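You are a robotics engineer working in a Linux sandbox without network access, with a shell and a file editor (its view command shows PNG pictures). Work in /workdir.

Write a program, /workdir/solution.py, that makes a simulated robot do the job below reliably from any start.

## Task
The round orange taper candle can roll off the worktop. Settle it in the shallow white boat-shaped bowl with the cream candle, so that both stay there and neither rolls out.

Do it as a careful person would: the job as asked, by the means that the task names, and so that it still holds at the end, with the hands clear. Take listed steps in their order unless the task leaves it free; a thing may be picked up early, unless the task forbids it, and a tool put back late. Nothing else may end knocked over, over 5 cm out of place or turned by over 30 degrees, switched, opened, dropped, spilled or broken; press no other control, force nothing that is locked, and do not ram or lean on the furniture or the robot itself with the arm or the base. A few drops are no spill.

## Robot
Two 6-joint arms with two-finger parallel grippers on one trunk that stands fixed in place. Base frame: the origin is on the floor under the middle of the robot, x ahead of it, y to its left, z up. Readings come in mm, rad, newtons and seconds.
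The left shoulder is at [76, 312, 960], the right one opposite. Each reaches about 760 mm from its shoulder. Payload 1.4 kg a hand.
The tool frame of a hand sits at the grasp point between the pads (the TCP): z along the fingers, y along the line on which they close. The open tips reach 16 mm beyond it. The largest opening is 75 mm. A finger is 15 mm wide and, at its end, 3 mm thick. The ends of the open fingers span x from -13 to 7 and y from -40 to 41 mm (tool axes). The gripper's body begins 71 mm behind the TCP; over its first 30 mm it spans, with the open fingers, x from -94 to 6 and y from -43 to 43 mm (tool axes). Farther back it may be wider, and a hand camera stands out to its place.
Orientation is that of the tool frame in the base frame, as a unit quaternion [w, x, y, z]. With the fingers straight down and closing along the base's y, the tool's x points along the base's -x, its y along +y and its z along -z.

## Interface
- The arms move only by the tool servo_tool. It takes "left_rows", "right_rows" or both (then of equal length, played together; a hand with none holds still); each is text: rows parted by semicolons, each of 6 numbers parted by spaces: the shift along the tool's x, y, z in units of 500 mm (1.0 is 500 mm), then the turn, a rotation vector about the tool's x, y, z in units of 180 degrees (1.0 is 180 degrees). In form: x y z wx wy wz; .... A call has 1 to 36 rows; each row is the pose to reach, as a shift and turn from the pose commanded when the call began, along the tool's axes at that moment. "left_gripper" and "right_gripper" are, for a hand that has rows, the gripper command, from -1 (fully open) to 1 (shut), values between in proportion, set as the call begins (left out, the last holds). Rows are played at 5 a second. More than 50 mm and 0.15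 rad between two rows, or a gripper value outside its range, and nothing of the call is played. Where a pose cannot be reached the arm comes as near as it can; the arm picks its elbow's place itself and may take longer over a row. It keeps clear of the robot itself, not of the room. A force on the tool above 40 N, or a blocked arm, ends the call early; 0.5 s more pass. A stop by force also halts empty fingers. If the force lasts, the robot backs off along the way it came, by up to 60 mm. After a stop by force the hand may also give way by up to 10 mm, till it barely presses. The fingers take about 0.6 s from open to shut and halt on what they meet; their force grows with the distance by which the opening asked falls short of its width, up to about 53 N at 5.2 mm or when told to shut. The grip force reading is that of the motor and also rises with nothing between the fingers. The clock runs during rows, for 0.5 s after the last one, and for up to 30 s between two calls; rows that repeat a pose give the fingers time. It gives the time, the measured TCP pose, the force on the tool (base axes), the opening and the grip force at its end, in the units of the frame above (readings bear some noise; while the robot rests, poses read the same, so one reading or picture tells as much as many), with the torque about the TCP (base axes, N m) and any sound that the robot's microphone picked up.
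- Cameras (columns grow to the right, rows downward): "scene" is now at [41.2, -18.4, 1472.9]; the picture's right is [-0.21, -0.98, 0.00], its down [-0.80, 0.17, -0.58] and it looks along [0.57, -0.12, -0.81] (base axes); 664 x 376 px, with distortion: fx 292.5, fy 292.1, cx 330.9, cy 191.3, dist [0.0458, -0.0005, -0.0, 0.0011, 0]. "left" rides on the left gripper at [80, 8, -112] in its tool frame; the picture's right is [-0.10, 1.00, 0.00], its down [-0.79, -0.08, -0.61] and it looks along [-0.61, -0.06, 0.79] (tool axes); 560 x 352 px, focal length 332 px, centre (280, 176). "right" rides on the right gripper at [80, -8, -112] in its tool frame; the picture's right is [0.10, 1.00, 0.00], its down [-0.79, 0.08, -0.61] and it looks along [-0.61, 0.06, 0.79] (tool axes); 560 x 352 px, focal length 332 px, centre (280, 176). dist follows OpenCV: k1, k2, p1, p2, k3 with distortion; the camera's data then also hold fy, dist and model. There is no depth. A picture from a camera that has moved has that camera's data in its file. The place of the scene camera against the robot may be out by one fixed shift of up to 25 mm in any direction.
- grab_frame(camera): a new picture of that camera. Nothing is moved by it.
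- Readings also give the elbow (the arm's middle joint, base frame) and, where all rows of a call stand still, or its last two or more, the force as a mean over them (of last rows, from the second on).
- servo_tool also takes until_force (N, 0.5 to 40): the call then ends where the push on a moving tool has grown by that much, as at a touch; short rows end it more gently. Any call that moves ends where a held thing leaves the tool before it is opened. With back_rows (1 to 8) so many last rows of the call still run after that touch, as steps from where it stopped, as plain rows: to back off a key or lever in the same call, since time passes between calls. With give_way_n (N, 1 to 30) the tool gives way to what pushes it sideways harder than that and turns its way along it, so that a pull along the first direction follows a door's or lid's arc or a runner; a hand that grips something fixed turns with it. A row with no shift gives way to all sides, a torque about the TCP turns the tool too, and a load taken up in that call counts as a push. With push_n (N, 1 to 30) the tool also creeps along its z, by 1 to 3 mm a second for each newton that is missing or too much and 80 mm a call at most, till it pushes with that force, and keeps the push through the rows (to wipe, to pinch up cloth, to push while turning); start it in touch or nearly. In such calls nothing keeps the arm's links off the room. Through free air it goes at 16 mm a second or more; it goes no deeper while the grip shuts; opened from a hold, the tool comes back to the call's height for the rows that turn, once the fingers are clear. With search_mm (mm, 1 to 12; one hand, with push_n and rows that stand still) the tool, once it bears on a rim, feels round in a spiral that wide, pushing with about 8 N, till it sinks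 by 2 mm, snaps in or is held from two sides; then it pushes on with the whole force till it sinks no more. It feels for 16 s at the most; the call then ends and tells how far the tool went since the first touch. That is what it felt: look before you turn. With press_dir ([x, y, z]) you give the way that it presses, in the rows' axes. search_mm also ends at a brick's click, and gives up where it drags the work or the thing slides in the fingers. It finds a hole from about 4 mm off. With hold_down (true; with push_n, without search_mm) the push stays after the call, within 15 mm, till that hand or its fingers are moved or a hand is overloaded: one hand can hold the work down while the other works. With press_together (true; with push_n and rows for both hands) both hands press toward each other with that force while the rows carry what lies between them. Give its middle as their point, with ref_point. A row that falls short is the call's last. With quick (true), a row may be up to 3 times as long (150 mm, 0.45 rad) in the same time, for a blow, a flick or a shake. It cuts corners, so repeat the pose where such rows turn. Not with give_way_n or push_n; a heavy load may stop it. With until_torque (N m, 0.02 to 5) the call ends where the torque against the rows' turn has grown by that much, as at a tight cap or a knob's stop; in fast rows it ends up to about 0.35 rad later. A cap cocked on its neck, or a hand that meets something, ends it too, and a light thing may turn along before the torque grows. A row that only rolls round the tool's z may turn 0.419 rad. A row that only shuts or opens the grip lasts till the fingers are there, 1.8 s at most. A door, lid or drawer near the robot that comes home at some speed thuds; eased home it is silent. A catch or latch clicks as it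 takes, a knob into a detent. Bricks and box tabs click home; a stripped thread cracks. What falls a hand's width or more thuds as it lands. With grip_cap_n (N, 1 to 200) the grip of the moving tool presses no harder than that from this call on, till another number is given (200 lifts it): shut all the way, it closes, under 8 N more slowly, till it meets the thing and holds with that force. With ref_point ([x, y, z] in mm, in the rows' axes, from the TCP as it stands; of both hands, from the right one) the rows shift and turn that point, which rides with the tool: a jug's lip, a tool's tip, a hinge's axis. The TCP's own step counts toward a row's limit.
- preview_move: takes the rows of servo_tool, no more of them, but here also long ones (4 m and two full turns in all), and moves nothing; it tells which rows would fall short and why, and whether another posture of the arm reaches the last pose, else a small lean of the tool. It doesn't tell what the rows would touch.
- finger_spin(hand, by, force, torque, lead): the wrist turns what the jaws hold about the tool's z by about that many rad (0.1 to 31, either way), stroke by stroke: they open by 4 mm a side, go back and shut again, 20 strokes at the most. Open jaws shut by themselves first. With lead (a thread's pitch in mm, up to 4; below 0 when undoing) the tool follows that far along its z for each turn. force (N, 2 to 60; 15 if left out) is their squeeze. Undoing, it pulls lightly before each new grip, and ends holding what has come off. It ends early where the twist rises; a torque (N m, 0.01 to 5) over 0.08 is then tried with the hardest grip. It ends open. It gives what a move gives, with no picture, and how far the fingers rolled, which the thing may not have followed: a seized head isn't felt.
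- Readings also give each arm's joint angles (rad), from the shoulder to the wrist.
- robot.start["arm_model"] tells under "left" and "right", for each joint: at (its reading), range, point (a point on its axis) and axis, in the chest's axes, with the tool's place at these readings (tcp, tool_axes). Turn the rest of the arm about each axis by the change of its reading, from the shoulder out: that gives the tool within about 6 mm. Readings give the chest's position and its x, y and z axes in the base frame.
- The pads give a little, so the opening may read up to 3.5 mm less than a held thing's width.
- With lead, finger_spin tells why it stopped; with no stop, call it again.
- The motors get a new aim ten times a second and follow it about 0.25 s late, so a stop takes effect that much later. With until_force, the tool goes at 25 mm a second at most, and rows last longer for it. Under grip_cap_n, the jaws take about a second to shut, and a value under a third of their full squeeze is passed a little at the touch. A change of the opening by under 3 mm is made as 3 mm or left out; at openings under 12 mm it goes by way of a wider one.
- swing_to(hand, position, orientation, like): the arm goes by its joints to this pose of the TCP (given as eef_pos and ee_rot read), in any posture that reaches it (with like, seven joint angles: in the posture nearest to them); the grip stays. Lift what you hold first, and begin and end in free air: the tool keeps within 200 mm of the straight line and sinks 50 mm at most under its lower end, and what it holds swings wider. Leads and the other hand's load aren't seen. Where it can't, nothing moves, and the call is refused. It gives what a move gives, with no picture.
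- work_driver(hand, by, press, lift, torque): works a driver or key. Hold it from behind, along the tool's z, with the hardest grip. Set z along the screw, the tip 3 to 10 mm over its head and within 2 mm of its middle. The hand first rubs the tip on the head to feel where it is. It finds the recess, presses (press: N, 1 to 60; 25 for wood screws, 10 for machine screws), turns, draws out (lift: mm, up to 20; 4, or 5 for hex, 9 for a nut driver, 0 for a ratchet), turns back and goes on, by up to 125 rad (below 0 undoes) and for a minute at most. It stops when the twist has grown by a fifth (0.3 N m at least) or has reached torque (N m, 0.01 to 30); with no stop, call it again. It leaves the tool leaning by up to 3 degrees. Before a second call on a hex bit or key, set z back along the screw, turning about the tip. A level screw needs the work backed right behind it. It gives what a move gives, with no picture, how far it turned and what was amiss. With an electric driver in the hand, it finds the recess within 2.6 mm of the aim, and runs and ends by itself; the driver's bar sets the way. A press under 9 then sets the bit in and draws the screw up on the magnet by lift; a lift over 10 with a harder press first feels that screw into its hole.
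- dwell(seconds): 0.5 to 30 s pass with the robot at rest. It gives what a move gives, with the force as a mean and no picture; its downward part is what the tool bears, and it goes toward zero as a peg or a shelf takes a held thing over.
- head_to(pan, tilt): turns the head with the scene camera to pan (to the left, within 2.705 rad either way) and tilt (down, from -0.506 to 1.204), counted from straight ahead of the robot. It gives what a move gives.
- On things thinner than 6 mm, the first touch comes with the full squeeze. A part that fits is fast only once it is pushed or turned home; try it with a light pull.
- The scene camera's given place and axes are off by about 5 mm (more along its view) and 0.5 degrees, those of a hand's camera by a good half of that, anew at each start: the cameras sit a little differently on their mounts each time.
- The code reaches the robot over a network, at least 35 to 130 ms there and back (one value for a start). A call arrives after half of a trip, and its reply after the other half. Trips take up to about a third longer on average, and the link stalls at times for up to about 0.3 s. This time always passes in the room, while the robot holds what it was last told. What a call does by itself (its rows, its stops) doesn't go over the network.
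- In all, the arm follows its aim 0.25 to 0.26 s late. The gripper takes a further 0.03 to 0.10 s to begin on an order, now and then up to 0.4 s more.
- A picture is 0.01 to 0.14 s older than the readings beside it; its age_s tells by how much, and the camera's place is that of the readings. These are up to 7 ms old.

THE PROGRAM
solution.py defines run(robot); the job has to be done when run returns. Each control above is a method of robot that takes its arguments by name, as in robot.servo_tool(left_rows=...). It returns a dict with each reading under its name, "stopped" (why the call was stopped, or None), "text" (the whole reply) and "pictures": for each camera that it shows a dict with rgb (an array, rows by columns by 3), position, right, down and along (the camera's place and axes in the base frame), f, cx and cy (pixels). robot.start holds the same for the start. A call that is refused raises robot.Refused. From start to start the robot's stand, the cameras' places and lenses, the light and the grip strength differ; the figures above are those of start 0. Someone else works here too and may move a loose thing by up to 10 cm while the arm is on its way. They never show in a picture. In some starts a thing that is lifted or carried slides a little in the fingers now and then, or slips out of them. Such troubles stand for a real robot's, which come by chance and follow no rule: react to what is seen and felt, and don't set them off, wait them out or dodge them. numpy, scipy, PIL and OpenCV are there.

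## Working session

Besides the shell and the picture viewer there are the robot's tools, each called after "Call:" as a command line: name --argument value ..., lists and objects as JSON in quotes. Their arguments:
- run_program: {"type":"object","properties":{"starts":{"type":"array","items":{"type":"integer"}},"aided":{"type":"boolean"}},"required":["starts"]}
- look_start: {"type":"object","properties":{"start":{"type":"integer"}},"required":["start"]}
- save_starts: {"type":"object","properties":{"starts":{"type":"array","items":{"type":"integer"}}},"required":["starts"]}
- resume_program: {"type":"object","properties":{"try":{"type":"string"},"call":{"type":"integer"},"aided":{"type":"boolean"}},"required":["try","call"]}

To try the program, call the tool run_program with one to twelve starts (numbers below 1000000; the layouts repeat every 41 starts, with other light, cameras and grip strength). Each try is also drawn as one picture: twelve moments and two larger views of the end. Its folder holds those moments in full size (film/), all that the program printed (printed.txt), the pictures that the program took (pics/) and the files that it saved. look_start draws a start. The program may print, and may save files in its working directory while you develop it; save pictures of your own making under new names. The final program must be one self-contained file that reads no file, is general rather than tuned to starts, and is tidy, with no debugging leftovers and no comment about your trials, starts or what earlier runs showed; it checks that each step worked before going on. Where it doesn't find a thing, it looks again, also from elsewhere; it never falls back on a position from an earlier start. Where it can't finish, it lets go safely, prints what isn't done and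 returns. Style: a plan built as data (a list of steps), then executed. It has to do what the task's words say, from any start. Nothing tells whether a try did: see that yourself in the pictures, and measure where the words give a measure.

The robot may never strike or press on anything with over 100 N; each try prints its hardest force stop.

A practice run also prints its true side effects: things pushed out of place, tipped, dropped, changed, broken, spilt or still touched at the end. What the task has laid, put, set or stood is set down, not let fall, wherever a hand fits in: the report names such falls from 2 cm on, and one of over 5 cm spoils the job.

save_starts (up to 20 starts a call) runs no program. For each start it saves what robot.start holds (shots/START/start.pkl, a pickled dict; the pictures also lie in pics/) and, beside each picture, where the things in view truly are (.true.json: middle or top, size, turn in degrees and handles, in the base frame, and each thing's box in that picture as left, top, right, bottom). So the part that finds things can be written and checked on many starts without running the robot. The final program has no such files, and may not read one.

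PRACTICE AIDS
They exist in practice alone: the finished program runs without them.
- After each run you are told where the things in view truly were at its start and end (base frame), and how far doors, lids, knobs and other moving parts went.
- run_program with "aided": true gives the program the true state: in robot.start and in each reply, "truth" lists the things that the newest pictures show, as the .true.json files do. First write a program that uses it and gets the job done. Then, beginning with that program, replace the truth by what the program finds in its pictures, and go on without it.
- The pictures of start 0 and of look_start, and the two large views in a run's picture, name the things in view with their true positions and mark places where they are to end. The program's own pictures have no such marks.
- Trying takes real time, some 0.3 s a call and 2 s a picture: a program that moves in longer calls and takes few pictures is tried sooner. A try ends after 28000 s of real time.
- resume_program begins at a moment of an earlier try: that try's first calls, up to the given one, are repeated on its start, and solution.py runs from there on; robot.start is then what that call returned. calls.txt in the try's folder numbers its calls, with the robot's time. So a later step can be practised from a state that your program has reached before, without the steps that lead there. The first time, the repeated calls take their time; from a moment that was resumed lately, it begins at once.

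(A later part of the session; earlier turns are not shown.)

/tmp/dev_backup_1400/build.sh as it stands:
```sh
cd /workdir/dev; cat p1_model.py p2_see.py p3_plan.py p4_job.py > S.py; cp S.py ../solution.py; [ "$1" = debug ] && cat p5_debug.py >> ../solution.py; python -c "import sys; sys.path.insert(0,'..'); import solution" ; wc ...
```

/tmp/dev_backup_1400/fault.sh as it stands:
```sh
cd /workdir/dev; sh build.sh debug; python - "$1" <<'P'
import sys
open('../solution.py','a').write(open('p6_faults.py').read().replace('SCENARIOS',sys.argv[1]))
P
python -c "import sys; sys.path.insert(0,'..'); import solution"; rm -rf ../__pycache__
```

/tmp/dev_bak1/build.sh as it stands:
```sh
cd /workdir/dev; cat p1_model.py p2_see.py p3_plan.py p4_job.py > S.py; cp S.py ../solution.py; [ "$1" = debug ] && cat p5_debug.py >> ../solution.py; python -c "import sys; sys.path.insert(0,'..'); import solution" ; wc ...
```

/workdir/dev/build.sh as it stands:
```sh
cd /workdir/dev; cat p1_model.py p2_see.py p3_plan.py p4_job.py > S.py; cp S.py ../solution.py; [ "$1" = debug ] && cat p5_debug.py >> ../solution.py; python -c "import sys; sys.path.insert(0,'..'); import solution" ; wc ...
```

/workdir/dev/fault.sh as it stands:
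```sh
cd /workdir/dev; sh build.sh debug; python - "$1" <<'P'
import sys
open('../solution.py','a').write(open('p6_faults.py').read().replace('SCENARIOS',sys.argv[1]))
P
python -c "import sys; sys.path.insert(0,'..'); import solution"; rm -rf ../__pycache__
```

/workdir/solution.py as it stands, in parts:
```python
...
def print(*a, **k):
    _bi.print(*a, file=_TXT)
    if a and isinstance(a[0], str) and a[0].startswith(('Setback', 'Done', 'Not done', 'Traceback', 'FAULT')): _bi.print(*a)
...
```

```bash
cd /workdir/dev && cat p4_job.py
```

```text
# ------------------------------------------------------------------ the job

BRISK, CAREFUL, SLOW = 26.0, 14.0, 5.0      # mm a row
ROWS_PER_CALL = 34
ROUNDS, PATIENCE = 30, 6                    # how many plans in all, and how often the same setback
HELD_GAPS = (7.0, 24.0)
JOINT_LAG = np.array([0.13, 0.5, 0.2, 0.2, 0.2, 0.2]) * DEG     # friction holds a joint back by at least this
SETTLED = np.array([2.0, 1.2])              # across and in height
LIGHT_PUSH = 8.0                            # how far the aim may lie beyond what the hand touches
FINE_GRIP, FAIR_GRIP = [8, 3, 1.8, 6], [12, 7, 4.5, 10]     # errors along, across, in height and in turn
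HEAD_SWEEP = [(-0.2, 0.85), (0.25, 0.95), (-0.6, 0.9), (0.6, 0.95)]


class Setback(Exception):
    """A step did not work out, so that the job has to be looked at afresh."""


def gripper_for(gap):
    return 1 - 2 * gap / FULL_OPENING


def path_lengths(at, tool):
    """The way covered up to each pose, with turns counted at a hand's length."""
    turns = Rotation.from_matrix(tool[1:] @ inverse(tool[:-1])).magnitude()
    return np.r_[0, np.cumsum(np.maximum(np.linalg.norm(np.diff(at, axis=0), axis=1), 220 * turns) + 1e-6)]


class Job:
    def __init__(self, robot):
        self.robot = robot
        self.belief = Belief(robot.start)
        self.planner = Planner(self.belief)
        self.rest = {side: self.belief.joints(side) for side in SIDES}
        self.lead = {side: np.zeros(6) for side in SIDES}       # of each joint's aim, against its friction
        self.calibrated = set()     # arms whose errors have been measured
        self.low_hand = None        # a hand that is down among the things
        self.surveyed = False       # whether the belief shows the things as they are now

    # Moving

    def send(self, side, path, **options):
        """One call that takes the tool through the poses of these joints."""
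        belief = self.belief
        chain, start = belief.chains[side], belief.joints(side)
        leads = [self.lead[side]]
        for step in np.diff(np.r_[start[None], path], axis=0):
            leads.append(np.clip(leads[-1] + 10 * step, -JOINT_LAG, JOINT_LAG))
        self.lead[side] = leads[-1]
        at, tool = chain.links(np.r_[start[None], path] + leads - leads[0])[:2]
        rows = np.c_[(at[1:] - at[0]) @ tool[0] / 500, Rotation.from_matrix(tool[0].T @ tool[1:]).as_rotvec() / np.pi]
        text = "; ".join(" ".join(f"{value:.5f}" for value in row) for row in rows)
        belief.reading = self.robot.servo_tool(**{side + "_rows": text}, **options)
        belief.loosen(side, ARM_DRIFT * np.sqrt(np.abs(belief.joints(side) - start).max()))
        if belief.reading["stopped"]:
            self.set_fingers(side, None)
        self.check_hold()
        if belief.reading["stopped"]:
            raise Setback(f"the {side} arm was stopped: {belief.reading['stopped']}")

    def check_hold(self):
        belief = self.belief
        if belief.holder and not HELD_GAPS[0] < belief.gap(belief.holder) < HELD_GAPS[1]:
            belief.let_go(FREE_CANDLE_DOUBT)
            belief.known.discard("candle")
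            raise Setback("the candle is not in the fingers")

    def set_fingers(self, side, gap):
        """Open or shut to this gap (None: as last told), and give the fingers time."""
        order = {} if gap is None else {side + "_gripper": gripper_for(gap)}
        self.belief.reading = self.robot.servo_tool(**{side + "_rows": "; ".join(["0 0 0 0 0 0"] * 5)}, **order)

    def follow(self, side, path, pace, stop_short=0.0):
        """Along a joint path, up to the given way before its end."""
        lengths = path_lengths(*self.belief.chains[side].links(path)[:2])
        way = lengths[-1] - stop_short
        if way > 0:
            marks = np.linspace(0, way, int(way / pace) + 2)[1:]
            rows = np.stack([np.interp(marks, lengths, column) for column in path.T], 1)
            for part in np.array_split(rows, len(rows) // ROWS_PER_CALL + 1):
                self.send(side, np.r_[part, part[-1:], part[-1:]])

    def glide(self, side, goal):
        self.follow(side, np.linspace(self.belief.joints(side), goal, 12), SLOW)

    def settle(self, side, goal):
        """Make up for the arm's sag with the shoulder alone, so that no other joint sticks and slips.
        Gives whether something is in the way that does not yield to a light push."""
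        target, lost_way = self.planner.links(side, goal)[0][0], 0
        for _ in range(5):
            q = self.belief.joints(side)
            at, _, points, axes = (part[0] for part in self.planner.links(side, q))
            effect = np.cross(axes[:2], at - points[:2])
            levers = np.linalg.norm(effect, axis=1)
            miss = effect @ (target - at) / levers
            miss[np.abs(miss) < SETTLED] = 0
            if not miss.any():
                return False
            if lost_way > LIGHT_PUSH:
                break
            q[:2] += miss / levers
            self.send(side, np.array([q] * 3))
            lost_way += np.abs((q - self.belief.joints(side))[:2] * levers).max()
        return lost_way > LIGHT_PUSH

    def descend(self, side, goal):
        """Straight to joints nearby, coming to rest from above. Gives whether something is in the way."""
        self.glide(side, self.planner.shifted(side, goal, 4 * UP))
        return self.settle(side, goal)

    def rise(self, side, height):
        self.glide(side, self.planner.shifted(side, self.belief.joints(side), height * UP))

    def back_off(self, side, distance):
        """Up a little, so that the hand does not dip as it sets off, then back along the fingers."""
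        self.settle(side, self.planner.shifted(side, self.belief.joints(side), 5 * UP))
        self.glide(side, self.planner.plan_step_back(side, distance))

    def travel(self, side, goal, margin, pace, stop_short=0.0):
        for _ in range(3):
            route = self.planner.plan_route(side, goal, self.belief.gap(side), margin)
            if route is not None:
                return self.follow(side, route, pace, stop_short)
        raise Setback(f"no clear way for the {side} arm")

    # Looking

    def look(self, *cameras):
        """Refine the belief with a picture from each camera. Gives the things that they confirm,
        each with the last camera that does."""
        self.belief.allow_for_nudges()
        shots = [self.robot.grab_frame(camera=camera)["pictures"][camera] for camera in cameras]
        pictures = [Picture(camera, data, self.belief) for camera, data in zip(cameras, shots)]
        return {thing: picture.camera for picture in pictures
                for thing in absorb(picture, [other for other in pictures if other is not picture])}

    def look_for_candle(self, side):
        """A lying candle has to show in the hand's camera; for a held one the head's will do."""
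        for _ in range(2):
            seen = self.look("scene", side)
            if "candle" in seen and (self.belief.holder or seen["candle"] == side):
                return seen
            self.set_fingers(side, None)
            self.check_hold()
        raise Setback("the candle is not to be seen")

    def view(self, side, target, unlike=()):
        """Take the hand's camera to where it overlooks the target, and look."""
        self.travel(side, self.planner.plan_view(side, target, unlike), 50, BRISK)
        return self.look("scene", side)

    def bowl_middle(self):
        return self.belief.frame("bowl")[0][0] + 0.7 * BOWL_HEIGHT * UP

    def bowl_side(self):
        """The arm whose shoulder is nearer to the bowl."""
        return min(SIDES, key=lambda side: np.linalg.norm(self.belief.chains[side].points[1] - self.bowl_middle()))

    def candle_height(self):
        """Of its middle over the worktop."""
        return self.belief.line("candle")[0][0, 2] - self.belief["height"][0]

    def in_bowl(self, thing):
        """Whether a candle's weight and lower end lie well within the bowl."""
        spine = into(self.belief.frame("bowl"), candle_spine(*self.belief.line(thing)))[0]
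        points = np.array([spine[np.argmin(np.abs(CANDLE_X - BALANCE_POINT))], spine[np.argmin(spine[:, 2])]])
        share, _, rim = bowl_section(points)
        return bool((share < 0.85).all() and (points[:, 2] < rim - [0, 20]).all())

    # Steps

    def survey(self):
        """Find all the things: with the head as it is, then turned, then with a hand's camera."""
        belief = self.belief
        missing = {"bowl", "candle", "cream"} | set(THINGS).difference(belief.known)
        missing -= self.look("scene", *(side for side in SIDES if side in self.calibrated)).keys()
        for pan, tilt in HEAD_SWEEP + HEAD_SWEEP[:1]:
            if missing:
                belief.reading = self.robot.head_to(pan=pan, tilt=tilt)
                belief.loosen("scene", DOUBT["scene"] * [0.15, 0.15, 0.15, 1, 1, 1])
                missing -= self.look("scene").keys()
        if belief.known.issuperset({"bowl", "worktop"}):
            side, views = self.bowl_side(), []
            for shift in np.array([[0, 0, 0], [-125, 250, 0], [0, 0, 0]]):
                if missing:
                    views.append(belief.joints(side))
                    missing -= self.view(side, self.bowl_middle() + belief.frame("worktop")[1][0] @ shift, views).keys()
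        if missing:
            belief.known -= missing
            raise Setback("not found: " + ", ".join(sorted(missing)))
        self.surveyed = True

    def calibrate(self, side):
        """Measure the arm's errors by looking at the bowl with its camera."""
        tried = []
        for _ in range(3):
            if self.view(side, self.bowl_middle(), tried).get("bowl") == side:
                return self.calibrated.add(side)
            tried.append(self.belief.joints(side))
        raise Setback(f"the {side} hand's camera does not find the bowl")

    def reach(self, side, hold):
        """Bring the open fingers round the candle, looking on the way down."""
        belief, planner = self.belief, self.planner

        def pose(back):
            goal, cost = planner.goal_lying(side, belief.line("candle"), hold)
            if cost > 2 * TOLERABLE:
                raise Setback("the candle has moved out of the way of this grip")
            return planner.shifted(side, goal, -back * planner.links(side, goal)[1][0, :, 2])

        def error():
            """Of the fingers against the candle: along it, across, in height, and the turn at 100 mm."""
            middle, axis = (part[0] for part in carried(undone(belief.hand(side)), belief.line("candle")))
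            wished, along = line_of(hold)
            miss = (middle + axis * ((FINGER_CORNER - middle) @ axis)
                    - wished - along * ((FINGER_CORNER - wished) @ along))
            return np.abs([(middle - wished) @ along, miss[1], miss @ np.cross(along, [0, 1, 0]), 100 * axis[1]])

        self.set_fingers(side, APPROACH_GAP)
        self.low_hand = side
        self.travel(side, pose(HOVER), 40, BRISK)
        self.look_for_candle(side)
        if (error() > [HOVER + 10, 20, HOVER + 20, 20]).any():
            raise Setback("the candle has moved")
        for move, back in ((self.descend, 25), (self.descend, 0), (self.settle, 0), (self.settle, 0)):
            touching = move(side, pose(back))
            self.look_for_candle(side)
            if (error() < (FAIR_GRIP if touching else FINE_GRIP)).all():
                return
            if (error() > [back + 25, 9, back + 10, 20]).any():
                break
        if (error() > FAIR_GRIP).any():
            raise Setback("the fingers are not round the candle")

    def grip(self, side):
        self.set_fingers(side, 0)
        self.belief.take(side)
        self.check_hold()

    def lift(self, side):
        self.back_off(side, 25)
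        self.look_for_candle(side)

    def lower_into_bowl(self, side, lay):
        """Carry the candle to just above where it will rest, or till it touches, looking on the way."""
        belief, planner = self.belief, self.planner
        bowl = belief["bowl"].copy()
        for stop_short, slack in ((110, 0), (35, 0), (0, 10), (0, 14), (0, 22)):
            goal, lay, cost = planner.goal_in_bowl(side, lay)
            if cost > 1.5 * TOLERABLE:
                raise Setback("as the candle is held now, the hand has no room in the bowl")
            wished = max(lay[2], RELEASE_HEIGHT)
            goal = planner.shifted(side, goal, (wished - lay[2]) * UP)
            if stop_short:
                self.travel(side, goal, 28, CAREFUL, stop_short)
            else:
                self.travel(side, planner.shifted(side, goal, 4 * UP), 10, SLOW)
                self.settle(side, goal)
            if "bowl" not in self.look_for_candle(side):
                raise Setback("the bowl is not to be seen")
            if (np.abs(belief["bowl"] - bowl) > [10, 10, 5 * DEG]).any():
                raise Setback("the bowl has moved")
            if not stop_short:
                if self.in_bowl("candle") and self.candle_height() < wished + slack:
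                    return
                self.rise(side, 35)
        raise Setback("the candle did not get down into the bowl")

    def lower_onto_worktop(self, side, spot):
        belief, planner = self.belief, self.planner
        for stop_short in (20, 0, 0):
            if planner.room_at(spot[None])[0] < SPOT_ROOM / 4:
                raise Setback("the spot for the candle is not free")
            goal = planner.goal_lying(side, planner.lying_line(spot[None]), belief["candle"])[0]
            self.travel(side, planner.shifted(side, goal, 4 * UP), 15, CAREFUL if stop_short else SLOW, stop_short)
            touching = not stop_short and self.settle(side, goal)
            self.look_for_candle(side)
            if not stop_short and self.candle_height() < LYING_HEIGHT + (8 if touching else 3):
                return
        self.rise(side, 35)
        raise Setback("the candle did not get down onto the worktop")

    def open_up(self, side):
        self.set_fingers(side, max(RELEASE_GAP, self.belief.gap(side)))
        if self.belief.gap(side) < RELEASE_GAP - 5:
            raise Setback("the fingers did not open")

    def release(self, side):
        self.open_up(side)
        self.belief.let_go(FREE_CANDLE_DOUBT)
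        self.surveyed = False

    def withdraw(self, side):
        self.back_off(side, HOVER)
        self.low_hand = None

    def stand_by(self, side):
        """The arm that serves the bowl overlooks it; the other goes back to where it was."""
        goal = self.planner.plan_view(side, self.bowl_middle()) if side == self.bowl_side() else self.rest[side]
        self.travel(side, goal, 45, BRISK)

    def stays_at_rest(self):
        """Whether both candles lie in the bowl, and still lie so a while later."""
        def spines():
            return np.array([candle_spine(*self.belief.line(thing))[0] for thing in ("candle", "cream")])
        before = spines()
        self.belief.reading = self.robot.dwell(seconds=3)
        seen = self.look("scene", self.bowl_side())
        return ("candle" in seen and "cream" in seen and np.linalg.norm(spines() - before, axis=-1).max() < 8
                and self.in_bowl("candle") and self.in_bowl("cream"))

    # Plans

    def picking(self, side, hold):
        return [(self.reach, side, hold), (self.grip, side), (self.lift, side)]

    def leaving(self, side):
        return [(self.release, side), (self.withdraw, side), (self.stand_by, side), (self.survey,)]

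    def plan(self):
        """The next steps, as a list of (action, arguments...); empty when the job is done."""
        belief, planner = self.belief, self.planner
        if belief.holder:
            return self.plan_for_held_candle(belief.holder)
        if self.low_hand:
            side = self.low_hand
            return [(self.open_up, side), (self.withdraw, side), (self.stand_by, side), (self.survey,)]
        if not self.surveyed:
            return [(self.survey,)]
        side = self.bowl_side()
        if side not in self.calibrated:
            return [(self.calibrate, side)]
        if self.in_bowl("candle"):
            return [] if self.stays_at_rest() else [(self.survey,)]
        hold, lay, cost = planner.plan_bowl(side, True)
        if cost < TOLERABLE:
            return self.picking(side, hold) + [(self.lower_into_bowl, side, lay)] + self.leaving(side)

        # The grip that suits the bowl is out of reach where the candle lies: shift the candle first.
        next_hold, _, cost = planner.plan_bowl(side, False)
        if cost > 1.5 * TOLERABLE:
            raise Setback("the bowl is out of reach")
        shifts = {mover: planner.plan_shift(mover, side, next_hold) for mover in SIDES}
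        mover = min(SIDES, key=lambda name: shifts[name][0] + 4 * (name != side))
        _, cost, hold, spot = shifts[mover]
        if cost > 1.5 * TOLERABLE:
            raise Setback("the candle is out of reach")
        if mover not in self.calibrated:
            return [(self.calibrate, mover)]
        return self.picking(mover, hold) + [(self.lower_onto_worktop, mover, spot)] + self.leaving(mover)

    def plan_for_held_candle(self, side):
        """Into the bowl if, after a clear look, the hold allows it; else back onto the worktop."""
        if side == self.bowl_side():
            if not self.surveyed:
                return [(self.stand_by, side), (self.survey,)]
            lays = self.planner.fitting_lays(side, 1500)
            lay = lays[np.argmin(self.planner.rate_in_bowl(side, lays, self.belief["candle"])[1])]
            for _ in range(3):
                _, lay, cost = self.planner.goal_in_bowl(side, lay)
            if cost < TOLERABLE:
                return [(self.lower_into_bowl, side, lay)] + self.leaving(side)
        return [(self.lower_onto_worktop, side, self.planner.plan_spot(side))] + self.leaving(side)

    def plan_to_give_up(self):
        """The steps that leave the hands empty and clear."""
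        side = self.low_hand
        if self.belief.holder:
            spot = self.planner.plan_spot(side)
            return [(self.lower_onto_worktop, side, spot), (self.release, side), (self.withdraw, side)]
        return [(self.open_up, side), (self.withdraw, side)] if side else []


def execute(job, plan, rounds):
    """Plan and carry out the steps, afresh after each setback. Gives None once the plan is empty,
    else the trouble that ended the work."""
    troubles = []
    for _ in range(rounds):
        try:
            steps = plan()
            if not steps:
                return None
            for action, *arguments in steps:
                action(*arguments)
        except (Setback, job.robot.Refused) as setback:
            print("Setback:", setback)
            job.surveyed = False
            troubles.append(str(setback))
            if troubles.count(troubles[-1]) == PATIENCE:
                return troubles[-1]
    return "too many steps"


def run(robot):
    job = Job(robot)
    trouble = execute(job, job.plan, ROUNDS)
    if trouble is None:
        print("Done: both candles lie at rest in the bowl.")
        return
    print(f"Not done: the orange candle is not known to rest in the bowl with the cream one ({trouble}).")
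    if execute(job, job.plan_to_give_up, 5):
        print("Not done: the hand found no safe way to let go and move clear.")
```

```bash
cd /workdir/dev && cat p5_debug.py p6_faults.py
```

```text
# ---- DEBUG
import pickle as _pk, time as _tm, copy as _cp, traceback as _tb
np.set_printoptions(precision=1, suppress=True, linewidth=250)
_LOG = []
import builtins as _bi, io as _io
_TXT = _io.StringIO()
def print(*a, **k):
    _bi.print(*a, file=_TXT)
    if a and isinstance(a[0], str) and a[0].startswith(('Setback', 'Done', 'Not done', 'Traceback', 'FAULT')): _bi.print(*a)
_d = lambda v, k: np.r_[v[:k], np.degrees(v[k:])]
_absorb, _run = absorb, run
_T = {}
def absorb(p, others):
    b = p.belief; pre = (b.mean.copy(), b.cov.copy(), set(b.known), b.holder)
    seen = _absorb(p, others)
    _LOG.append(dict(camera=p.camera, data=p.data, reading={k: v for k, v in b.reading.items() if k != 'pictures'}, pre=pre, post=(b.mean.copy(), b.cov.copy(), set(b.known), b.holder), truth=_T.get('t')))
    sup = ' '.join('%s%s:%d/%.2f' % (t[:2], '' if t in seen else '!', *Outline(p, t, b.mean).support(b.mean)) for t in THINGS if t in b.known)
    m, a = (x[0] for x in b.line('candle')); rel = line_values(*(x[0] for x in carried(undone(b.frame('bowl')), b.line('candle'))))
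    tr = ''
    if _T.get('t'):
        th = _T['t']['things'] if isinstance(_T['t'], dict) else _T['t']
        tr = ' TRUE ' + ' '.join(str([round(v) for v in t['centre']]) + '%d/%d' % (t['yaw'], t['tilt']) for t in th if 'candle' in t['name'] or 'bowl' in t['name'])
    print('   #%d %s t=%.0f' % (len(_LOG) - 1, p.camera, b.reading['t']), sup, 'h', b['height'], 'bowl', _d(b['bowl'], 2), 'cand', _d(line_values(m, a), 3), 'inbowl', _d(rel, 3), ('hold %s' % _d(b['candle'], 3)) if b.holder else '', tr)
    return seen
def _wrap(cls, name, show):
    f = getattr(cls, name)
    def g(self, *a, **k):
        t = _tm.process_time()
        if show is None: print(name, *[_d(x, 3) if isinstance(x, np.ndarray) and len(x) > 3 else x for x in a])
        r = f(self, *a, **k)
        if show: print('   ', name, show(self, a, r), '(%.1fs)' % (_tm.process_time() - t))
        return r
    setattr(cls, name, g)
for _n in 'survey calibrate reach grip lift lower_into_bowl lower_onto_worktop release open_up withdraw stand_by stays_at_rest'.split(): _wrap(Job, _n, None)
_wrap(Planner, 'plan_bowl', lambda s, a, r: (a, _d(r[0], 3), _d(r[1], 3), round(r[2], 1), 'J', np.degrees(s.belief[a[0]][:6])))
_wrap(Planner, 'goal_in_bowl', lambda s, a, r: (np.degrees(r[0]), _d(r[1], 3), round(r[2], 1)))
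_wrap(Planner, 'goal_lying', lambda s, a, r: (np.degrees(r[0]), round(r[1], 1)))
_wrap(Planner, 'plan_spot', lambda s, a, r: _d(r, 2))
_wrap(Planner, 'plan_shift', lambda s, a, r: (a[0], round(r[0], 1), round(r[1], 1), _d(r[2], 3), _d(r[3], 2)))
_wrap(Planner, 'plan_route', lambda s, a, r: None if r is None else s.room_along(a[0], r[None, ::6], a[2])[0].round())
_wrap(Job, 'send', lambda s, a, r: (len(a[1]), 'err', np.diff(s.planner.links(a[0], np.array([a[1][-1], s.belief.joints(a[0])]))[0], axis=0)[0], 'F', s.belief.reading[a[0] + '_wrist_force'], 'gap', s.belief.gap(a[0])))
_wrap(Job, 'set_fingers', lambda s, a, r: (a, s.belief.gap(a[0]), s.belief.reading[a[0] + '_finger_force']))
class _Proxy:
    def __init__(s, r): s._r = r
    def __getattr__(s, n): return getattr(s._r, n)
    def grab_frame(s, **k):
        r = s._r.grab_frame(**k); _T['t'] = r.get('truth'); return r
def run(robot):
    try: _run(_Proxy(robot))
    except Exception: _tb.print_exc(); print(_tb.format_exc())
    finally: _pk.dump((robot.start, _LOG), open('log.pkl', 'wb')); open('dbg.txt', 'w').write(_TXT.getvalue())


# ---- FAULTS (debug only)
_KEYS = {0: (296.6, -246.5, 1030.1, 236.5, 462.8, 1034.4, 41.2, -18.4, 1472.9, 292.5), 1: (306.6, -297.7, 884.2, 307.8, 301.1, 885.3, 49.5, -18.8, 1482.9, 294.6), 2: (307.3, -298.4, 882.8, 302.0, 300.2, 888.6, 38.3, -37.7, 1476.6, 276.1), 3: (300.1, -245.9, 1034.0, 236.6, 463.1, 1034.4, 40.6, -25.1, 1474.0, 309.2), 4: (304.7, -302.2, 884.3, 306.2, 302.2, 885.1, 47.4, -14.5, 1479.1, 297.9), 5: (306.8, -297.7, 884.4, 306.7, 300.2, 885.3, 40.0, -27.4, 1474.2, 263.2), 6: (300.5, -245.8, 1034.6, 306.0, 301.0, 1028.7, 52.6, 13.2, 1485.9, 251.1), 7: (306.4, -302.9, 884.5, 306.2, 302.5, 885.8, 51.7, -22.4, 1486.9, 302.3), 8: (303.0, -299.5, 884.4, 306.8, 302.4, 885.0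, 41.8, -41.8, 1482.7, 306.9), 9: (300.1, -245.7, 1034.3, 305.9, 299.8, 1033.3, 50.7, 5.9, 1482.3, 225.3), 10: (305.4, -300.3, 884.4, 307.0, 300.1, 885.1, 40.0, -37.4, 1478.3, 267.4), 11: (305.4, -298.7, 883.8, 306.8, 299.6, 884.2, 43.4, -20.7, 1476.0, 241.8), 12: (300.1, -245.8, 1034.2, 234.7, 459.8, 1035.0, 54.5, -4.1, 1487.3, 303.1), 13: (306.1, -299.6, 884.1, 307.0, 301.8, 884.9, 56.7, -24.2, 1495.5, 264.3), 14: (305.0, -298.5, 884.1, 305.9, 300.0, 885.1, 37.7, -36.7, 1475.4, 249.4), 15: (308.0, -300.9, 884.8, 308.7, 302.5, 884.7, 46.4, -8.8, 1477.2, 224.8), 16: (305.9, -299.2, 884.2, 306.7, 299.4, 884.6, 50.8, -28.1, 1487.8, 225.9), 17: (307.1, -298.0, 884.4, 306.9, 299.9, 885.2, 34.9, -47.2, 1478.1, 292.1), 18: (306.0, -302.0, 884.4, 306.1, 298.1, 884.9, 61.4, -11.5, 1500.1, 222.9), 19: (307.0, -300.3, 884.8, 307.9, 297.6, 885.4, 40.1, -47.9, 1484.5, 295.9), 20: (307.5, -299.8, 884.6, 306.7, 298.1, 885.5, 45.2, -45.4, 1489.4, 298.7), 21: (304.9, -302.4, 884.2, 306.0, 298.0, 884.5, 34.6, -42.0, 1474.9, 289.4), 22: (306.1, -300.4, 884.2, 306.4, 298.2, 884.9, 52.2, -29.9, 1490.7, 291.2), 23: (306.3, -299.3, 884.3, 307.0, 299.7, 884.9, 42.5, 4.2, 1472.4, 293.6), 24: (306.8, -302.6, 884.5, 305.5, 298.3, 885.1, 45.0, -9.2, 1475.5, 239.3), 25: (305.8, -302.5, 884.1, 306.4, 300.5, 884.4, 34.5, -33.0, 1470.6, 257.8), 26: (305.9, -297.8, 884.5, 306.4, 300.2, 885.3, 39.0, -36.7, 1476.9, 281.6), 27: (307.8, -302.0, 884.6, 394.0, 299.4, 891.7, 49.3, 0.3, 1480.1, 307.0), 28: (306.1, -302.1, 884.5, 305.9, 298.8, 884.7, 47.1, -12.0, 1478.4, 289.3), 29: (306.4, -299.8, 884.5, 307.4, 300.4, 885.0, 52.4, 9.5, 1485.0, 223.6), 30: (306.8, -302.5, 884.3, 305.6, 300.0, 885.1, 24.7, -49.2, 1469.8, 232.7), 31: (303.8, -302.3, 884.3, 306.0, 297.2, 884.4, 41.0, -41.6, 1481.7, 223.5), 32: (305.4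, -300.0, 884.5, 307.5, 300.3, 884.9, 45.6, -43.5, 1488.7, 226.2), 33: (308.0, -300.4, 885.1, 305.7, 300.9, 885.8, 51.2, -20.7, 1485.7, 253.7), 34: (306.9, -299.0, 884.7, 306.5, 300.1, 885.1, 49.9, -16.7, 1482.9, 234.3), 35: (307.0, -302.8, 884.2, 305.7, 300.4, 885.3, 31.0, -33.4, 1467.6, 228.0), 36: (307.0, -302.2, 884.6, 398.2, 300.5, 895.5, 60.6, -7.2, 1497.9, 258.4), 37: (306.2, -300.3, 884.6, 305.3, 302.3, 884.9, 57.7, -14.7, 1494.1, 310.4), 38: (307.1, -299.2, 884.4, 303.5, 298.0, 887.2, 45.7, -14.7, 1477.3, 239.6), 39: (306.4, -302.8, 884.5, 307.3, 299.5, 885.2, 57.6, -13.0, 1493.6, 294.4)}

_SCEN = SCENARIOS
_F = {}
def _once(cls, name, tag, before=None, after=None):
    f = getattr(cls, name)
    def g(self, *a, **k):
        s = _F.get('s'); hit = s and s[0] == tag
        if hit and before: _F['s'] = None; print('FAULT', s); before(self, s, *a)
        r = f(self, *a, **k)
        if hit and after: _F['s'] = None; print('FAULT', s); after(self, s, *a)
        return r
    setattr(cls, name, g)
def _shift_candle(j, s, *a): j.belief.mean[AT['candle']] += [s[1], s[2], 0, s[3] * DEG, 0]
def _shift_bowl(j, s, *a): j.belief.mean[AT['bowl']] += [s[1], s[2], s[3] * DEG]
def _drop(j, s, side, *a):
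    j.set_fingers(side, 35); j.set_fingers(side, 0); j.check_hold()
def _drop_on_way(j, s, side, lay):
    j.travel(side, j.planner.goal_in_bowl(side, lay)[0], 28, CAREFUL, s[1]); _drop(j, s, side)
def _old_shift(self, side, spot):
    lines = self.belief.line("candle"), self.lying_line(spot[None])
    low, high = np.r_[GRIP_LOW, -LYING_ROLL, -LYING_ROLL], np.r_[GRIP_HIGH + [30, 0], LYING_ROLL, LYING_ROLL]
    results = []
    for flip in (1, -1):
        def cost(v):
            hold = hold_for(v[:, :2], flip)
            return (sum(self.rate_lying(side, line, roll, hold)[1] for line, roll in zip(lines, v[:, 2:].T)) + 0.03 * np.abs(v[:, 0] - BALANCE_POINT))
        best, value = evolve(cost, between(low, high, 600), np.r_[GRIP_SPREAD, 3 * DEG, 3 * DEG], 8, low, high)
        results.append((hold_for(best[None, :2], flip)[0], value))
    print('old shift', [r[1] for r in results])
    return min(results, key=lambda result: result[1])
def _displace(j, s, side):
    b, p = j.belief, j.planner
    spot = np.array([s[1], s[2], s[3] * DEG]); mover = s[4]
    if mover not in j.calibrated: j.calibrate(mover)
    for f, *a in j.picking(mover, _old_shift(p, mover, spot)[0]) + [(j.lower_onto_worktop, mover, spot)] + j.leaving(mover): f(*a)
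    j.calibrated = {side}; print('DISPLACED')
_once(Job, 'reach', 'candle', before=_shift_candle)
_once(Job, 'lower_into_bowl', 'bowl', before=_shift_bowl)
_once(Job, 'lift', 'drop', after=_drop)
_once(Job, 'lower_into_bowl', 'way', before=_drop_on_way)
_once(Job, 'calibrate', 'displace', after=_displace)
_run2 = run
def run(robot):
    s = robot.start; p = np.array([*s['right_eef_pos'],*s['left_eef_pos'],*s['pictures']['scene']['position'],s['pictures']['scene']['f']])
    i = min(_KEYS, key=lambda k: np.linalg.norm(p - _KEYS[k])); _F['s'] = _SCEN.get(i); print('scenario', i, _F['s'])
    _run2(robot)
```

```bash
cd /workdir/dev && sh fault.sh "{19:('bowl',-40,70,10),17:('candle',30,90,15),21:('drop',),23:('way',260),25:('displace',110,600,200,'left')}"; ls /workdir/runs | tail -3
```

```text
1461 S.py
014_start201
014_start202
014_start203
```

Call:
run_program --starts '[19,17,21,23,25]' --aided true

```text
start 19: the program ran to its end; ended at 138 s after 51 calls; force stops 0; side effects: none; picture: runs/015_start19/film.png
truly, at the start (base frame, mm): taper candle middle [475.0, 49.0, 929.0], turned -90.0 degrees; boat-shaped fruit bowl middle [635.0, -208.0, 967.0], turned -128.0 degrees; taper candle middle [584.0, -230.0, 986.0], turned -85.0 degrees; right oven door middle [405.0, -731.0, 823.0], turned to 0.0 degrees (shut 0.0, open 105.0)
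truly, at the end (base frame, mm): taper candle middle [660.0, -210.0, 973.0], turned -39.0 degrees; boat-shaped fruit bowl middle [635.0, -208.0, 967.0], turned -128.0 degrees; taper candle middle [584.0, -230.0, 986.0], turned -85.0 degrees
truly, parts that move: right oven door turns from 0 (shut) to 105 (open) degrees: 0 at the start, 0 to 0 on the way, 0 at the end
FAULT ('bowl', -40, 70, 10)
Setback: the bowl has moved
Done: both candles lie at rest in the bowl.

start 17: the program ran to its end; ended at 144 s after 59 calls; force stops 0; side effects: none; picture: runs/015_start17/film.png
truly, at the start (base frame, mm): taper candle middle [475.0, 49.0, 929.0], turned -90.0 degrees; boat-shaped fruit bowl middle [635.0, -208.0, 967.0], turned -128.0 degrees; taper candle middle [584.0, -230.0, 986.0], turned -85.0 degrees; right oven door middle [405.0, -731.0, 823.0], turned to 0.0 degrees (shut 0.0, open 105.0)
truly, at the end (base frame, mm): taper candle middle [658.0, -214.0, 972.0], turned -34.0 degrees; boat-shaped fruit bowl middle [635.0, -207.0, 967.0], turned -129.0 degrees; taper candle middle [584.0, -228.0, 986.0], turned -85.0 degrees
truly, parts that move: right oven door turns from 0 (shut) to 105 (open) degrees: 0 at the start, 0 to 0 on the way, 0 at the end
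FAULT ('candle', 30, 90, 15)
Setback: the candle has moved out of the way of this grip
Done: both candles lie at rest in the bowl.

start 21: the program ran to its end; ended at 193 s after 79 calls; force stops 0; side effects: none; picture: runs/015_start21/film.png
truly, at the start (base frame, mm): taper candle middle [475.0, 49.0, 929.0], turned -90.0 degrees; boat-shaped fruit bowl middle [635.0, -208.0, 967.0], turned -128.0 degrees; taper candle middle [584.0, -230.0, 986.0], turned -85.0 degrees; right oven door middle [405.0, -731.0, 823.0], turned to 0.0 degrees (shut 0.0, open 105.0)
truly, at the end (base frame, mm): taper candle middle [657.0, -217.0, 972.0], turned -36.0 degrees; boat-shaped fruit bowl middle [635.0, -208.0, 967.0], turned -128.0 degrees; taper candle middle [584.0, -230.0, 986.0], turned -85.0 degrees
truly, parts that move: right oven door turns from 0 (shut) to 105 (open) degrees: 0 at the start, 0 to 0 on the way, 0 at the end
FAULT ('drop',)
Setback: the candle is not in the fingers
Done: both candles lie at rest in the bowl.

start 23: the program ran to its end; ended at 194 s after 82 calls; force stops 0; side effects: none; picture: runs/015_start23/film.png
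truly, at the start (base frame, mm): taper candle middle [475.0, 99.0, 929.0], turned -90.0 degrees; boat-shaped fruit bowl middle [635.0, -158.0, 967.0], turned -128.0 degrees; taper candle middle [584.0, -180.0, 986.0], turned -85.0 degrees; right oven door middle [405.0, -681.0, 823.0], turned to 0.0 degrees (shut 0.0, open 105.0)
truly, at the end (base frame, mm): taper candle middle [659.0, -163.0, 973.0], turned -32.0 degrees; boat-shaped fruit bowl middle [635.0, -158.0, 967.0], turned -128.0 degrees; taper candle middle [584.0, -180.0, 986.0], turned -85.0 degrees
truly, parts that move: right oven door turns from 0 (shut) to 105 (open) degrees: 0 at the start, 0 to 0 on the way, 0 at the end
FAULT ('way', 260)
Setback: the candle is not in the fingers
Done: both candles lie at rest in the bowl.

start 25: the program ran to its end; ended at 324 s after 130 calls; force stops 0; side effects: none; picture: runs/015_start25/film.png
truly, at the start (base frame, mm): taper candle middle [475.0, 99.0, 929.0], turned -90.0 degrees; boat-shaped fruit bowl middle [635.0, -158.0, 967.0], turned -128.0 degrees; taper candle middle [584.0, -180.0, 986.0], turned -85.0 degrees; right oven door middle [405.0, -681.0, 823.0], turned to 0.0 degrees (shut 0.0, open 105.0)
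truly, at the end (base frame, mm): taper candle middle [661.0, -161.0, 973.0], turned -43.0 degrees; boat-shaped fruit bowl middle [635.0, -158.0, 967.0], turned -128.0 degrees; taper candle middle [584.0, -180.0, 986.0], turned -85.0 degrees; compact oven door middle [405.0, -680.0, 1370.0], turned to 0.0 degrees (shut 0.0, open 105.0)
truly, parts that move: right oven door turns from 0 (shut) to 105 (open) degrees: 0 at the start, 0 to 0 on the way, 0 at the end; compact oven door turns from 0 (shut) to 105 (open) degrees: 0 at the start, 0 to 0 on the way, 0 at the end
FAULT ('displace', 110, 600, 200, 'left')
Done: both candles lie at rest in the bowl.
```

```bash
cd /workdir/dev && sh build.sh && cd .. && cmp solution.py dev/S.py && awk 'length>120{print FILENAME": "FNR": "length}' solution.py; python -m pyflakes solution.py 2>&1 | head; grep -n -i -E "debug|truth|pickle|open\(|trial|start [0-9]|todo|print" solution.py
python - <<'P'
import ast,re,collections
src=open('/workdir/solution.py').read()
t=ast.parse(src)
defs=[]
for n in ast.walk(t):
    if isinstance(n,(ast.FunctionDef,ast.ClassDef)): defs.append(n.name)
    if isinstance(n,ast.Name) and isinstance(n.ctx,ast.Store): defs.append(n.id)
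    if isinstance(n,ast.Attribute) and isinstance(n.ctx,ast.Store): defs.append(n.attr)
    if isinstance(n,ast.arg): defs.append(n.arg)
loads=collections.Counter()
for n in ast.walk(t):
    if isinstance(n,ast.Name) and isinstance(n.ctx,ast.Load): loads[n.id]+=1
    if isinstance(n,ast.Attribute) and isinstance(n.ctx,ast.Load): loads[n.attr]+=1
print('unused:',sorted({d for d in defs if not loads[d]}))
# per function unused locals
for f in ast.walk(t):
    if isinstance(f,ast.FunctionDef):
        st={n.id for n in ast.walk(f) if isinstance(n,ast.Name) and isinstance(n.ctx,ast.Store)}|{a.arg for a in f.args.args}
        ld={n.id for n in ast.walk(f) if isinstance(n,ast.Name) and isinstance(n.ctx,ast.Load)}
        u=st-ld-{'_','self'}
        if u: print(f.name,u)
P
python - <<'P'
for n in range(300,345): print(n, n%41, end=' | ')
P
md5sum /workdir/solution.py; ls /workdir
```

```text
1461 S.py
python3.13: No module named pyflakes
1445:            print("Setback:", setback)
1457:        print("Done: both candles lie at rest in the bowl.")
1459:    print(f"Not done: the orange candle is not known to rest in the bowl with the cream one ({trouble}).")
1461:        print("Not done: the hand found no safe way to let go and move clear.")
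unused: ['_', '__call__', '__getitem__', '__init__', 'run']
300 13 | 301 14 | 302 15 | 303 16 | 304 17 | 305 18 | 306 19 | 307 20 | 308 21 | 309 22 | 310 23 | 311 24 | 312 25 | 313 26 | 314 27 | 315 28 | 316 29 | 317 30 | 318 31 | 319 32 | 320 33 | 321 34 | 322 35 | 323 36 | 324 37 | 325 38 | 326 39 | 327 40 | 328 0 | 329 1 | 330 2 | 331 3 | 332 4 | 333 5 | 334 6 | 335 7 | 336 8 | 337 9 | 338 10 | 339 11 | 340 12 | 341 13 | 342 14 | 343 15 | 344 16 | 2cd7c64c1ce79fc147062e7a791e72f1  /workdir/solution.py
dev
pics
runs
shots
solution.py
start0
```

Call:
run_program --starts '[300,305,310,314,317,318,326,328,330,331,333,337]'

```text
start 300: the program ran to its end; ended at 111 s after 43 calls; force stops 0; side effects: none; picture: runs/016_start300/film.png
truly, at the start (base frame, mm): taper candle middle [475.0, 49.0, 929.0], turned -90.0 degrees; boat-shaped fruit bowl middle [635.0, -208.0, 967.0], turned -128.0 degrees; taper candle middle [584.0, -230.0, 986.0], turned -85.0 degrees; right oven door middle [405.0, -731.0, 823.0], turned to 0.0 degrees (shut 0.0, open 105.0)
truly, at the end (base frame, mm): taper candle middle [658.0, -212.0, 972.0], turned -38.0 degrees; boat-shaped fruit bowl middle [635.0, -207.0, 967.0], turned -129.0 degrees; taper candle middle [583.0, -228.0, 986.0], turned -85.0 degrees
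truly, parts that move: right oven door turns from 0 (shut) to 105 (open) degrees: 0 at the start, 0 to 0 on the way, 0 at the end
Done: both candles lie at rest in the bowl.

start 305: the program ran to its end; ended at 117 s after 48 calls; force stops 0; side effects: none; picture: runs/016_start305/film.png
truly, at the start (base frame, mm): taper candle middle [525.0, 49.0, 929.0], turned -90.0 degrees; boat-shaped fruit bowl middle [685.0, -208.0, 967.0], turned -128.0 degrees; taper candle middle [634.0, -230.0, 986.0], turned -85.0 degrees
truly, at the end (base frame, mm): taper candle middle [709.0, -210.0, 971.0], turned -45.0 degrees; boat-shaped fruit bowl middle [685.0, -208.0, 967.0], turned -128.0 degrees; taper candle middle [633.0, -228.0, 986.0], turned -80.0 degrees
Done: both candles lie at rest in the bowl.

start 310: the program ran to its end; ended at 117 s after 46 calls; force stops 0; side effects: none; picture: runs/016_start310/film.png
truly, at the start (base frame, mm): taper candle middle [475.0, 99.0, 929.0], turned -90.0 degrees; boat-shaped fruit bowl middle [635.0, -158.0, 967.0], turned -128.0 degrees; taper candle middle [584.0, -180.0, 986.0], turned -85.0 degrees; right oven door middle [405.0, -681.0, 823.0], turned to 0.0 degrees (shut 0.0, open 105.0)
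truly, at the end (base frame, mm): taper candle middle [657.0, -167.0, 972.0], turned -34.0 degrees; boat-shaped fruit bowl middle [635.0, -158.0, 967.0], turned -128.0 degrees; taper candle middle [584.0, -180.0, 986.0], turned -85.0 degrees
truly, parts that move: right oven door turns from 0 (shut) to 105 (open) degrees: 0 at the start, 0 to 0 on the way, 0 at the end
Done: both candles lie at rest in the bowl.

start 314: the program ran to its end; ended at 204 s after 82 calls; force stops 0; side effects: none; picture: runs/016_start314/film.png
truly, at the start (base frame, mm): taper candle middle [525.0, 99.0, 929.0], turned -90.0 degrees; boat-shaped fruit bowl middle [685.0, -158.0, 967.0], turned -128.0 degrees; taper candle middle [634.0, -180.0, 986.0], turned -85.0 degrees; right oven door middle [455.0, -681.0, 823.0], turned to 0.0 degrees (shut 0.0, open 105.0)
truly, at the end (base frame, mm): taper candle middle [710.0, -161.0, 973.0], turned -42.0 degrees; boat-shaped fruit bowl middle [685.0, -158.0, 967.0], turned -128.0 degrees; taper candle middle [634.0, -180.0, 986.0], turned -85.0 degrees
truly, parts that move: right oven door turns from 0 (shut) to 105 (open) degrees: 0 at the start, 0 to 0 on the way, 0 at the end; compact oven door turns from 0 (shut) to 105 (open) degrees: 0 at the start, 0 to 0 on the way, 0 at the end
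Done: both candles lie at rest in the bowl.

start 317: the program ran to its end; ended at 122 s after 49 calls; force stops 0; side effects: none; picture: runs/016_start317/film.png
truly, at the start (base frame, mm): taper candle middle [525.0, 49.0, 929.0], turned -90.0 degrees; boat-shaped fruit bowl middle [685.0, -208.0, 967.0], turned -128.0 degrees; taper candle middle [634.0, -230.0, 986.0], turned -85.0 degrees
truly, at the end (base frame, mm): taper candle middle [709.0, -210.0, 973.0], turned -33.0 degrees; boat-shaped fruit bowl middle [686.0, -206.0, 967.0], turned -130.0 degrees; taper candle middle [634.0, -227.0, 986.0], turned -86.0 degrees
truly, parts that move: compact oven door turns from 0 (shut) to 105 (open) degrees: 0 at the start, 0 to 0 on the way, 0 at the end
Done: both candles lie at rest in the bowl.

start 318: the program ran to its end; ended at 205 s after 80 calls; force stops 0; side effects: none; picture: runs/016_start318/film.png
truly, at the start (base frame, mm): taper candle middle [525.0, 99.0, 929.0], turned -90.0 degrees; boat-shaped fruit bowl middle [685.0, -158.0, 967.0], turned -128.0 degrees; taper candle middle [634.0, -180.0, 986.0], turned -85.0 degrees; right oven door middle [455.0, -681.0, 823.0], turned to 0.0 degrees (shut 0.0, open 105.0)
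truly, at the end (base frame, mm): taper candle middle [708.0, -163.0, 973.0], turned -30.0 degrees; boat-shaped fruit bowl middle [685.0, -158.0, 967.0], turned -128.0 degrees; taper candle middle [634.0, -180.0, 986.0], turned -85.0 degrees; compact oven door middle [455.0, -680.0, 1370.0], turned to 0.0 degrees (shut 0.0, open 105.0)
truly, parts that move: right oven door turns from 0 (shut) to 105 (open) degrees: 0 at the start, 0 to 0 on the way, 0 at the end; compact oven door turns from 0 (shut) to 105 (open) degrees: 0 at the start, 0 to 0 on the way, 0 at the end
Done: both candles lie at rest in the bowl.

start 326: the program ran to its end; ended at 212 s after 91 calls; force stops 0; side effects: none; picture: runs/016_start326/film.png
truly, at the start (base frame, mm): taper candle middle [525.0, 99.0, 929.0], turned -90.0 degrees; boat-shaped fruit bowl middle [685.0, -158.0, 967.0], turned -128.0 degrees; taper candle middle [634.0, -180.0, 986.0], turned -85.0 degrees; right oven door middle [455.0, -681.0, 823.0], turned to 0.0 degrees (shut 0.0, open 105.0)
truly, at the end (base frame, mm): taper candle middle [705.0, -167.0, 971.0], turned -39.0 degrees; boat-shaped fruit bowl middle [685.0, -158.0, 967.0], turned -128.0 degrees; taper candle middle [634.0, -179.0, 986.0], turned -82.0 degrees
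truly, parts that move: right oven door turns from 0 (shut) to 105 (open) degrees: 0 at the start, 0 to 0 on the way, 0 at the end
Done: both candles lie at rest in the bowl.

start 328: the program ran to its end; ended at 209 s after 83 calls; force stops 0; side effects: none; picture: runs/016_start328/film.png
truly, at the start (base frame, mm): taper candle middle [425.0, 149.0, 929.0], turned -90.0 degrees; boat-shaped fruit bowl middle [585.0, -108.0, 967.0], turned -128.0 degrees; taper candle middle [534.0, -130.0, 986.0], turned -85.0 degrees
truly, at the end (base frame, mm): taper candle middle [609.0, -111.0, 972.0], turned -35.0 degrees; boat-shaped fruit bowl middle [585.0, -108.0, 967.0], turned -128.0 degrees; taper candle middle [534.0, -129.0, 986.0], turned -81.0 degrees; compact oven door middle [355.0, -630.0, 1370.0], turned to 0.0 degrees (shut 0.0, open 105.0)
truly, parts that move: compact oven door turns from 0 (shut) to 105 (open) degrees: 0 at the start, 0 to 0 on the way, 0 at the end
Done: both candles lie at rest in the bowl.

start 330: the program ran to its end; ended at 316 s after 86 calls; force stops 0; side effects: none; picture: runs/016_start330/film.png
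truly, at the start (base frame, mm): taper candle middle [525.0, 49.0, 929.0], turned -90.0 degrees; boat-shaped fruit bowl middle [685.0, -208.0, 967.0], turned -128.0 degrees; taper candle middle [634.0, -230.0, 986.0], turned -85.0 degrees
truly, at the end (base frame, mm): taper candle middle [707.0, -215.0, 972.0], turned -30.0 degrees; boat-shaped fruit bowl middle [685.0, -208.0, 967.0], turned -128.0 degrees; taper candle middle [634.0, -230.0, 986.0], turned -84.0 degrees
Setback: the candle is out of reach
Setback: the candle is out of reach
Setback: the candle is out of reach
Setback: the candle is out of reach
Done: both candles lie at rest in the bowl.

start 331: the program ran to its end; ended at 111 s after 41 calls; force stops 0; side effects: none; picture: runs/016_start331/film.png
truly, at the start (base frame, mm): taper candle middle [425.0, 149.0, 929.0], turned -90.0 degrees; boat-shaped fruit bowl middle [585.0, -108.0, 967.0], turned -128.0 degrees; taper candle middle [534.0, -130.0, 986.0], turned -85.0 degrees; right oven door middle [355.0, -631.0, 823.0], turned to 0.0 degrees (shut 0.0, open 105.0)
truly, at the end (base frame, mm): taper candle middle [606.0, -118.0, 972.0], turned -32.0 degrees; boat-shaped fruit bowl middle [585.0, -108.0, 967.0], turned -128.0 degrees; taper candle middle [534.0, -129.0, 986.0], turned -82.0 degrees
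truly, parts that move: right oven door turns from 0 (shut) to 105 (open) degrees: 0 at the start, 0 to 0 on the way, 0 at the end
Done: both candles lie at rest in the bowl.

start 333: the program ran to its end; ended at 116 s after 46 calls; force stops 0; side effects: none; picture: runs/016_start333/film.png
truly, at the start (base frame, mm): taper candle middle [475.0, 99.0, 929.0], turned -90.0 degrees; boat-shaped fruit bowl middle [635.0, -158.0, 967.0], turned -128.0 degrees; taper candle middle [584.0, -180.0, 986.0], turned -85.0 degrees; right oven door middle [405.0, -681.0, 823.0], turned to 0.0 degrees (shut 0.0, open 105.0)
truly, at the end (base frame, mm): taper candle middle [657.0, -167.0, 972.0], turned -35.0 degrees; boat-shaped fruit bowl middle [635.0, -158.0, 967.0], turned -128.0 degrees; taper candle middle [584.0, -180.0, 986.0], turned -84.0 degrees
truly, parts that move: right oven door turns from 0 (shut) to 105 (open) degrees: 0 at the start, 0 to 0 on the way, 0 at the end; compact oven door turns from 0 (shut) to 105 (open) degrees: 0 at the start, 0 to 0 on the way, 0 at the end
Done: both candles lie at rest in the bowl.

start 337: the program ran to its end; ended at 118 s after 47 calls; force stops 0; side effects: none; picture: runs/016_start337/film.png
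truly, at the start (base frame, mm): taper candle middle [425.0, 149.0, 929.0], turned -90.0 degrees; boat-shaped fruit bowl middle [585.0, -108.0, 967.0], turned -128.0 degrees; taper candle middle [534.0, -130.0, 986.0], turned -85.0 degrees; right oven door middle [355.0, -631.0, 823.0], turned to 0.0 degrees (shut 0.0, open 105.0); potted fern middle [679.0, 129.0, 1096.0], turned -90.0 degrees
truly, at the end (base frame, mm): taper candle middle [606.0, -117.0, 972.0], turned -35.0 degrees; boat-shaped fruit bowl middle [585.0, -108.0, 967.0], turned -128.0 degrees; taper candle middle [534.0, -130.0, 986.0], turned -84.0 degrees; potted fern middle [679.0, 129.0, 1096.0], turned -90.0 degrees
truly, parts that move: right oven door turns from 0 (shut) to 105 (open) degrees: 0 at the start, 0 to 0 on the way, 0 at the end
Done: both candles lie at rest in the bowl.
```

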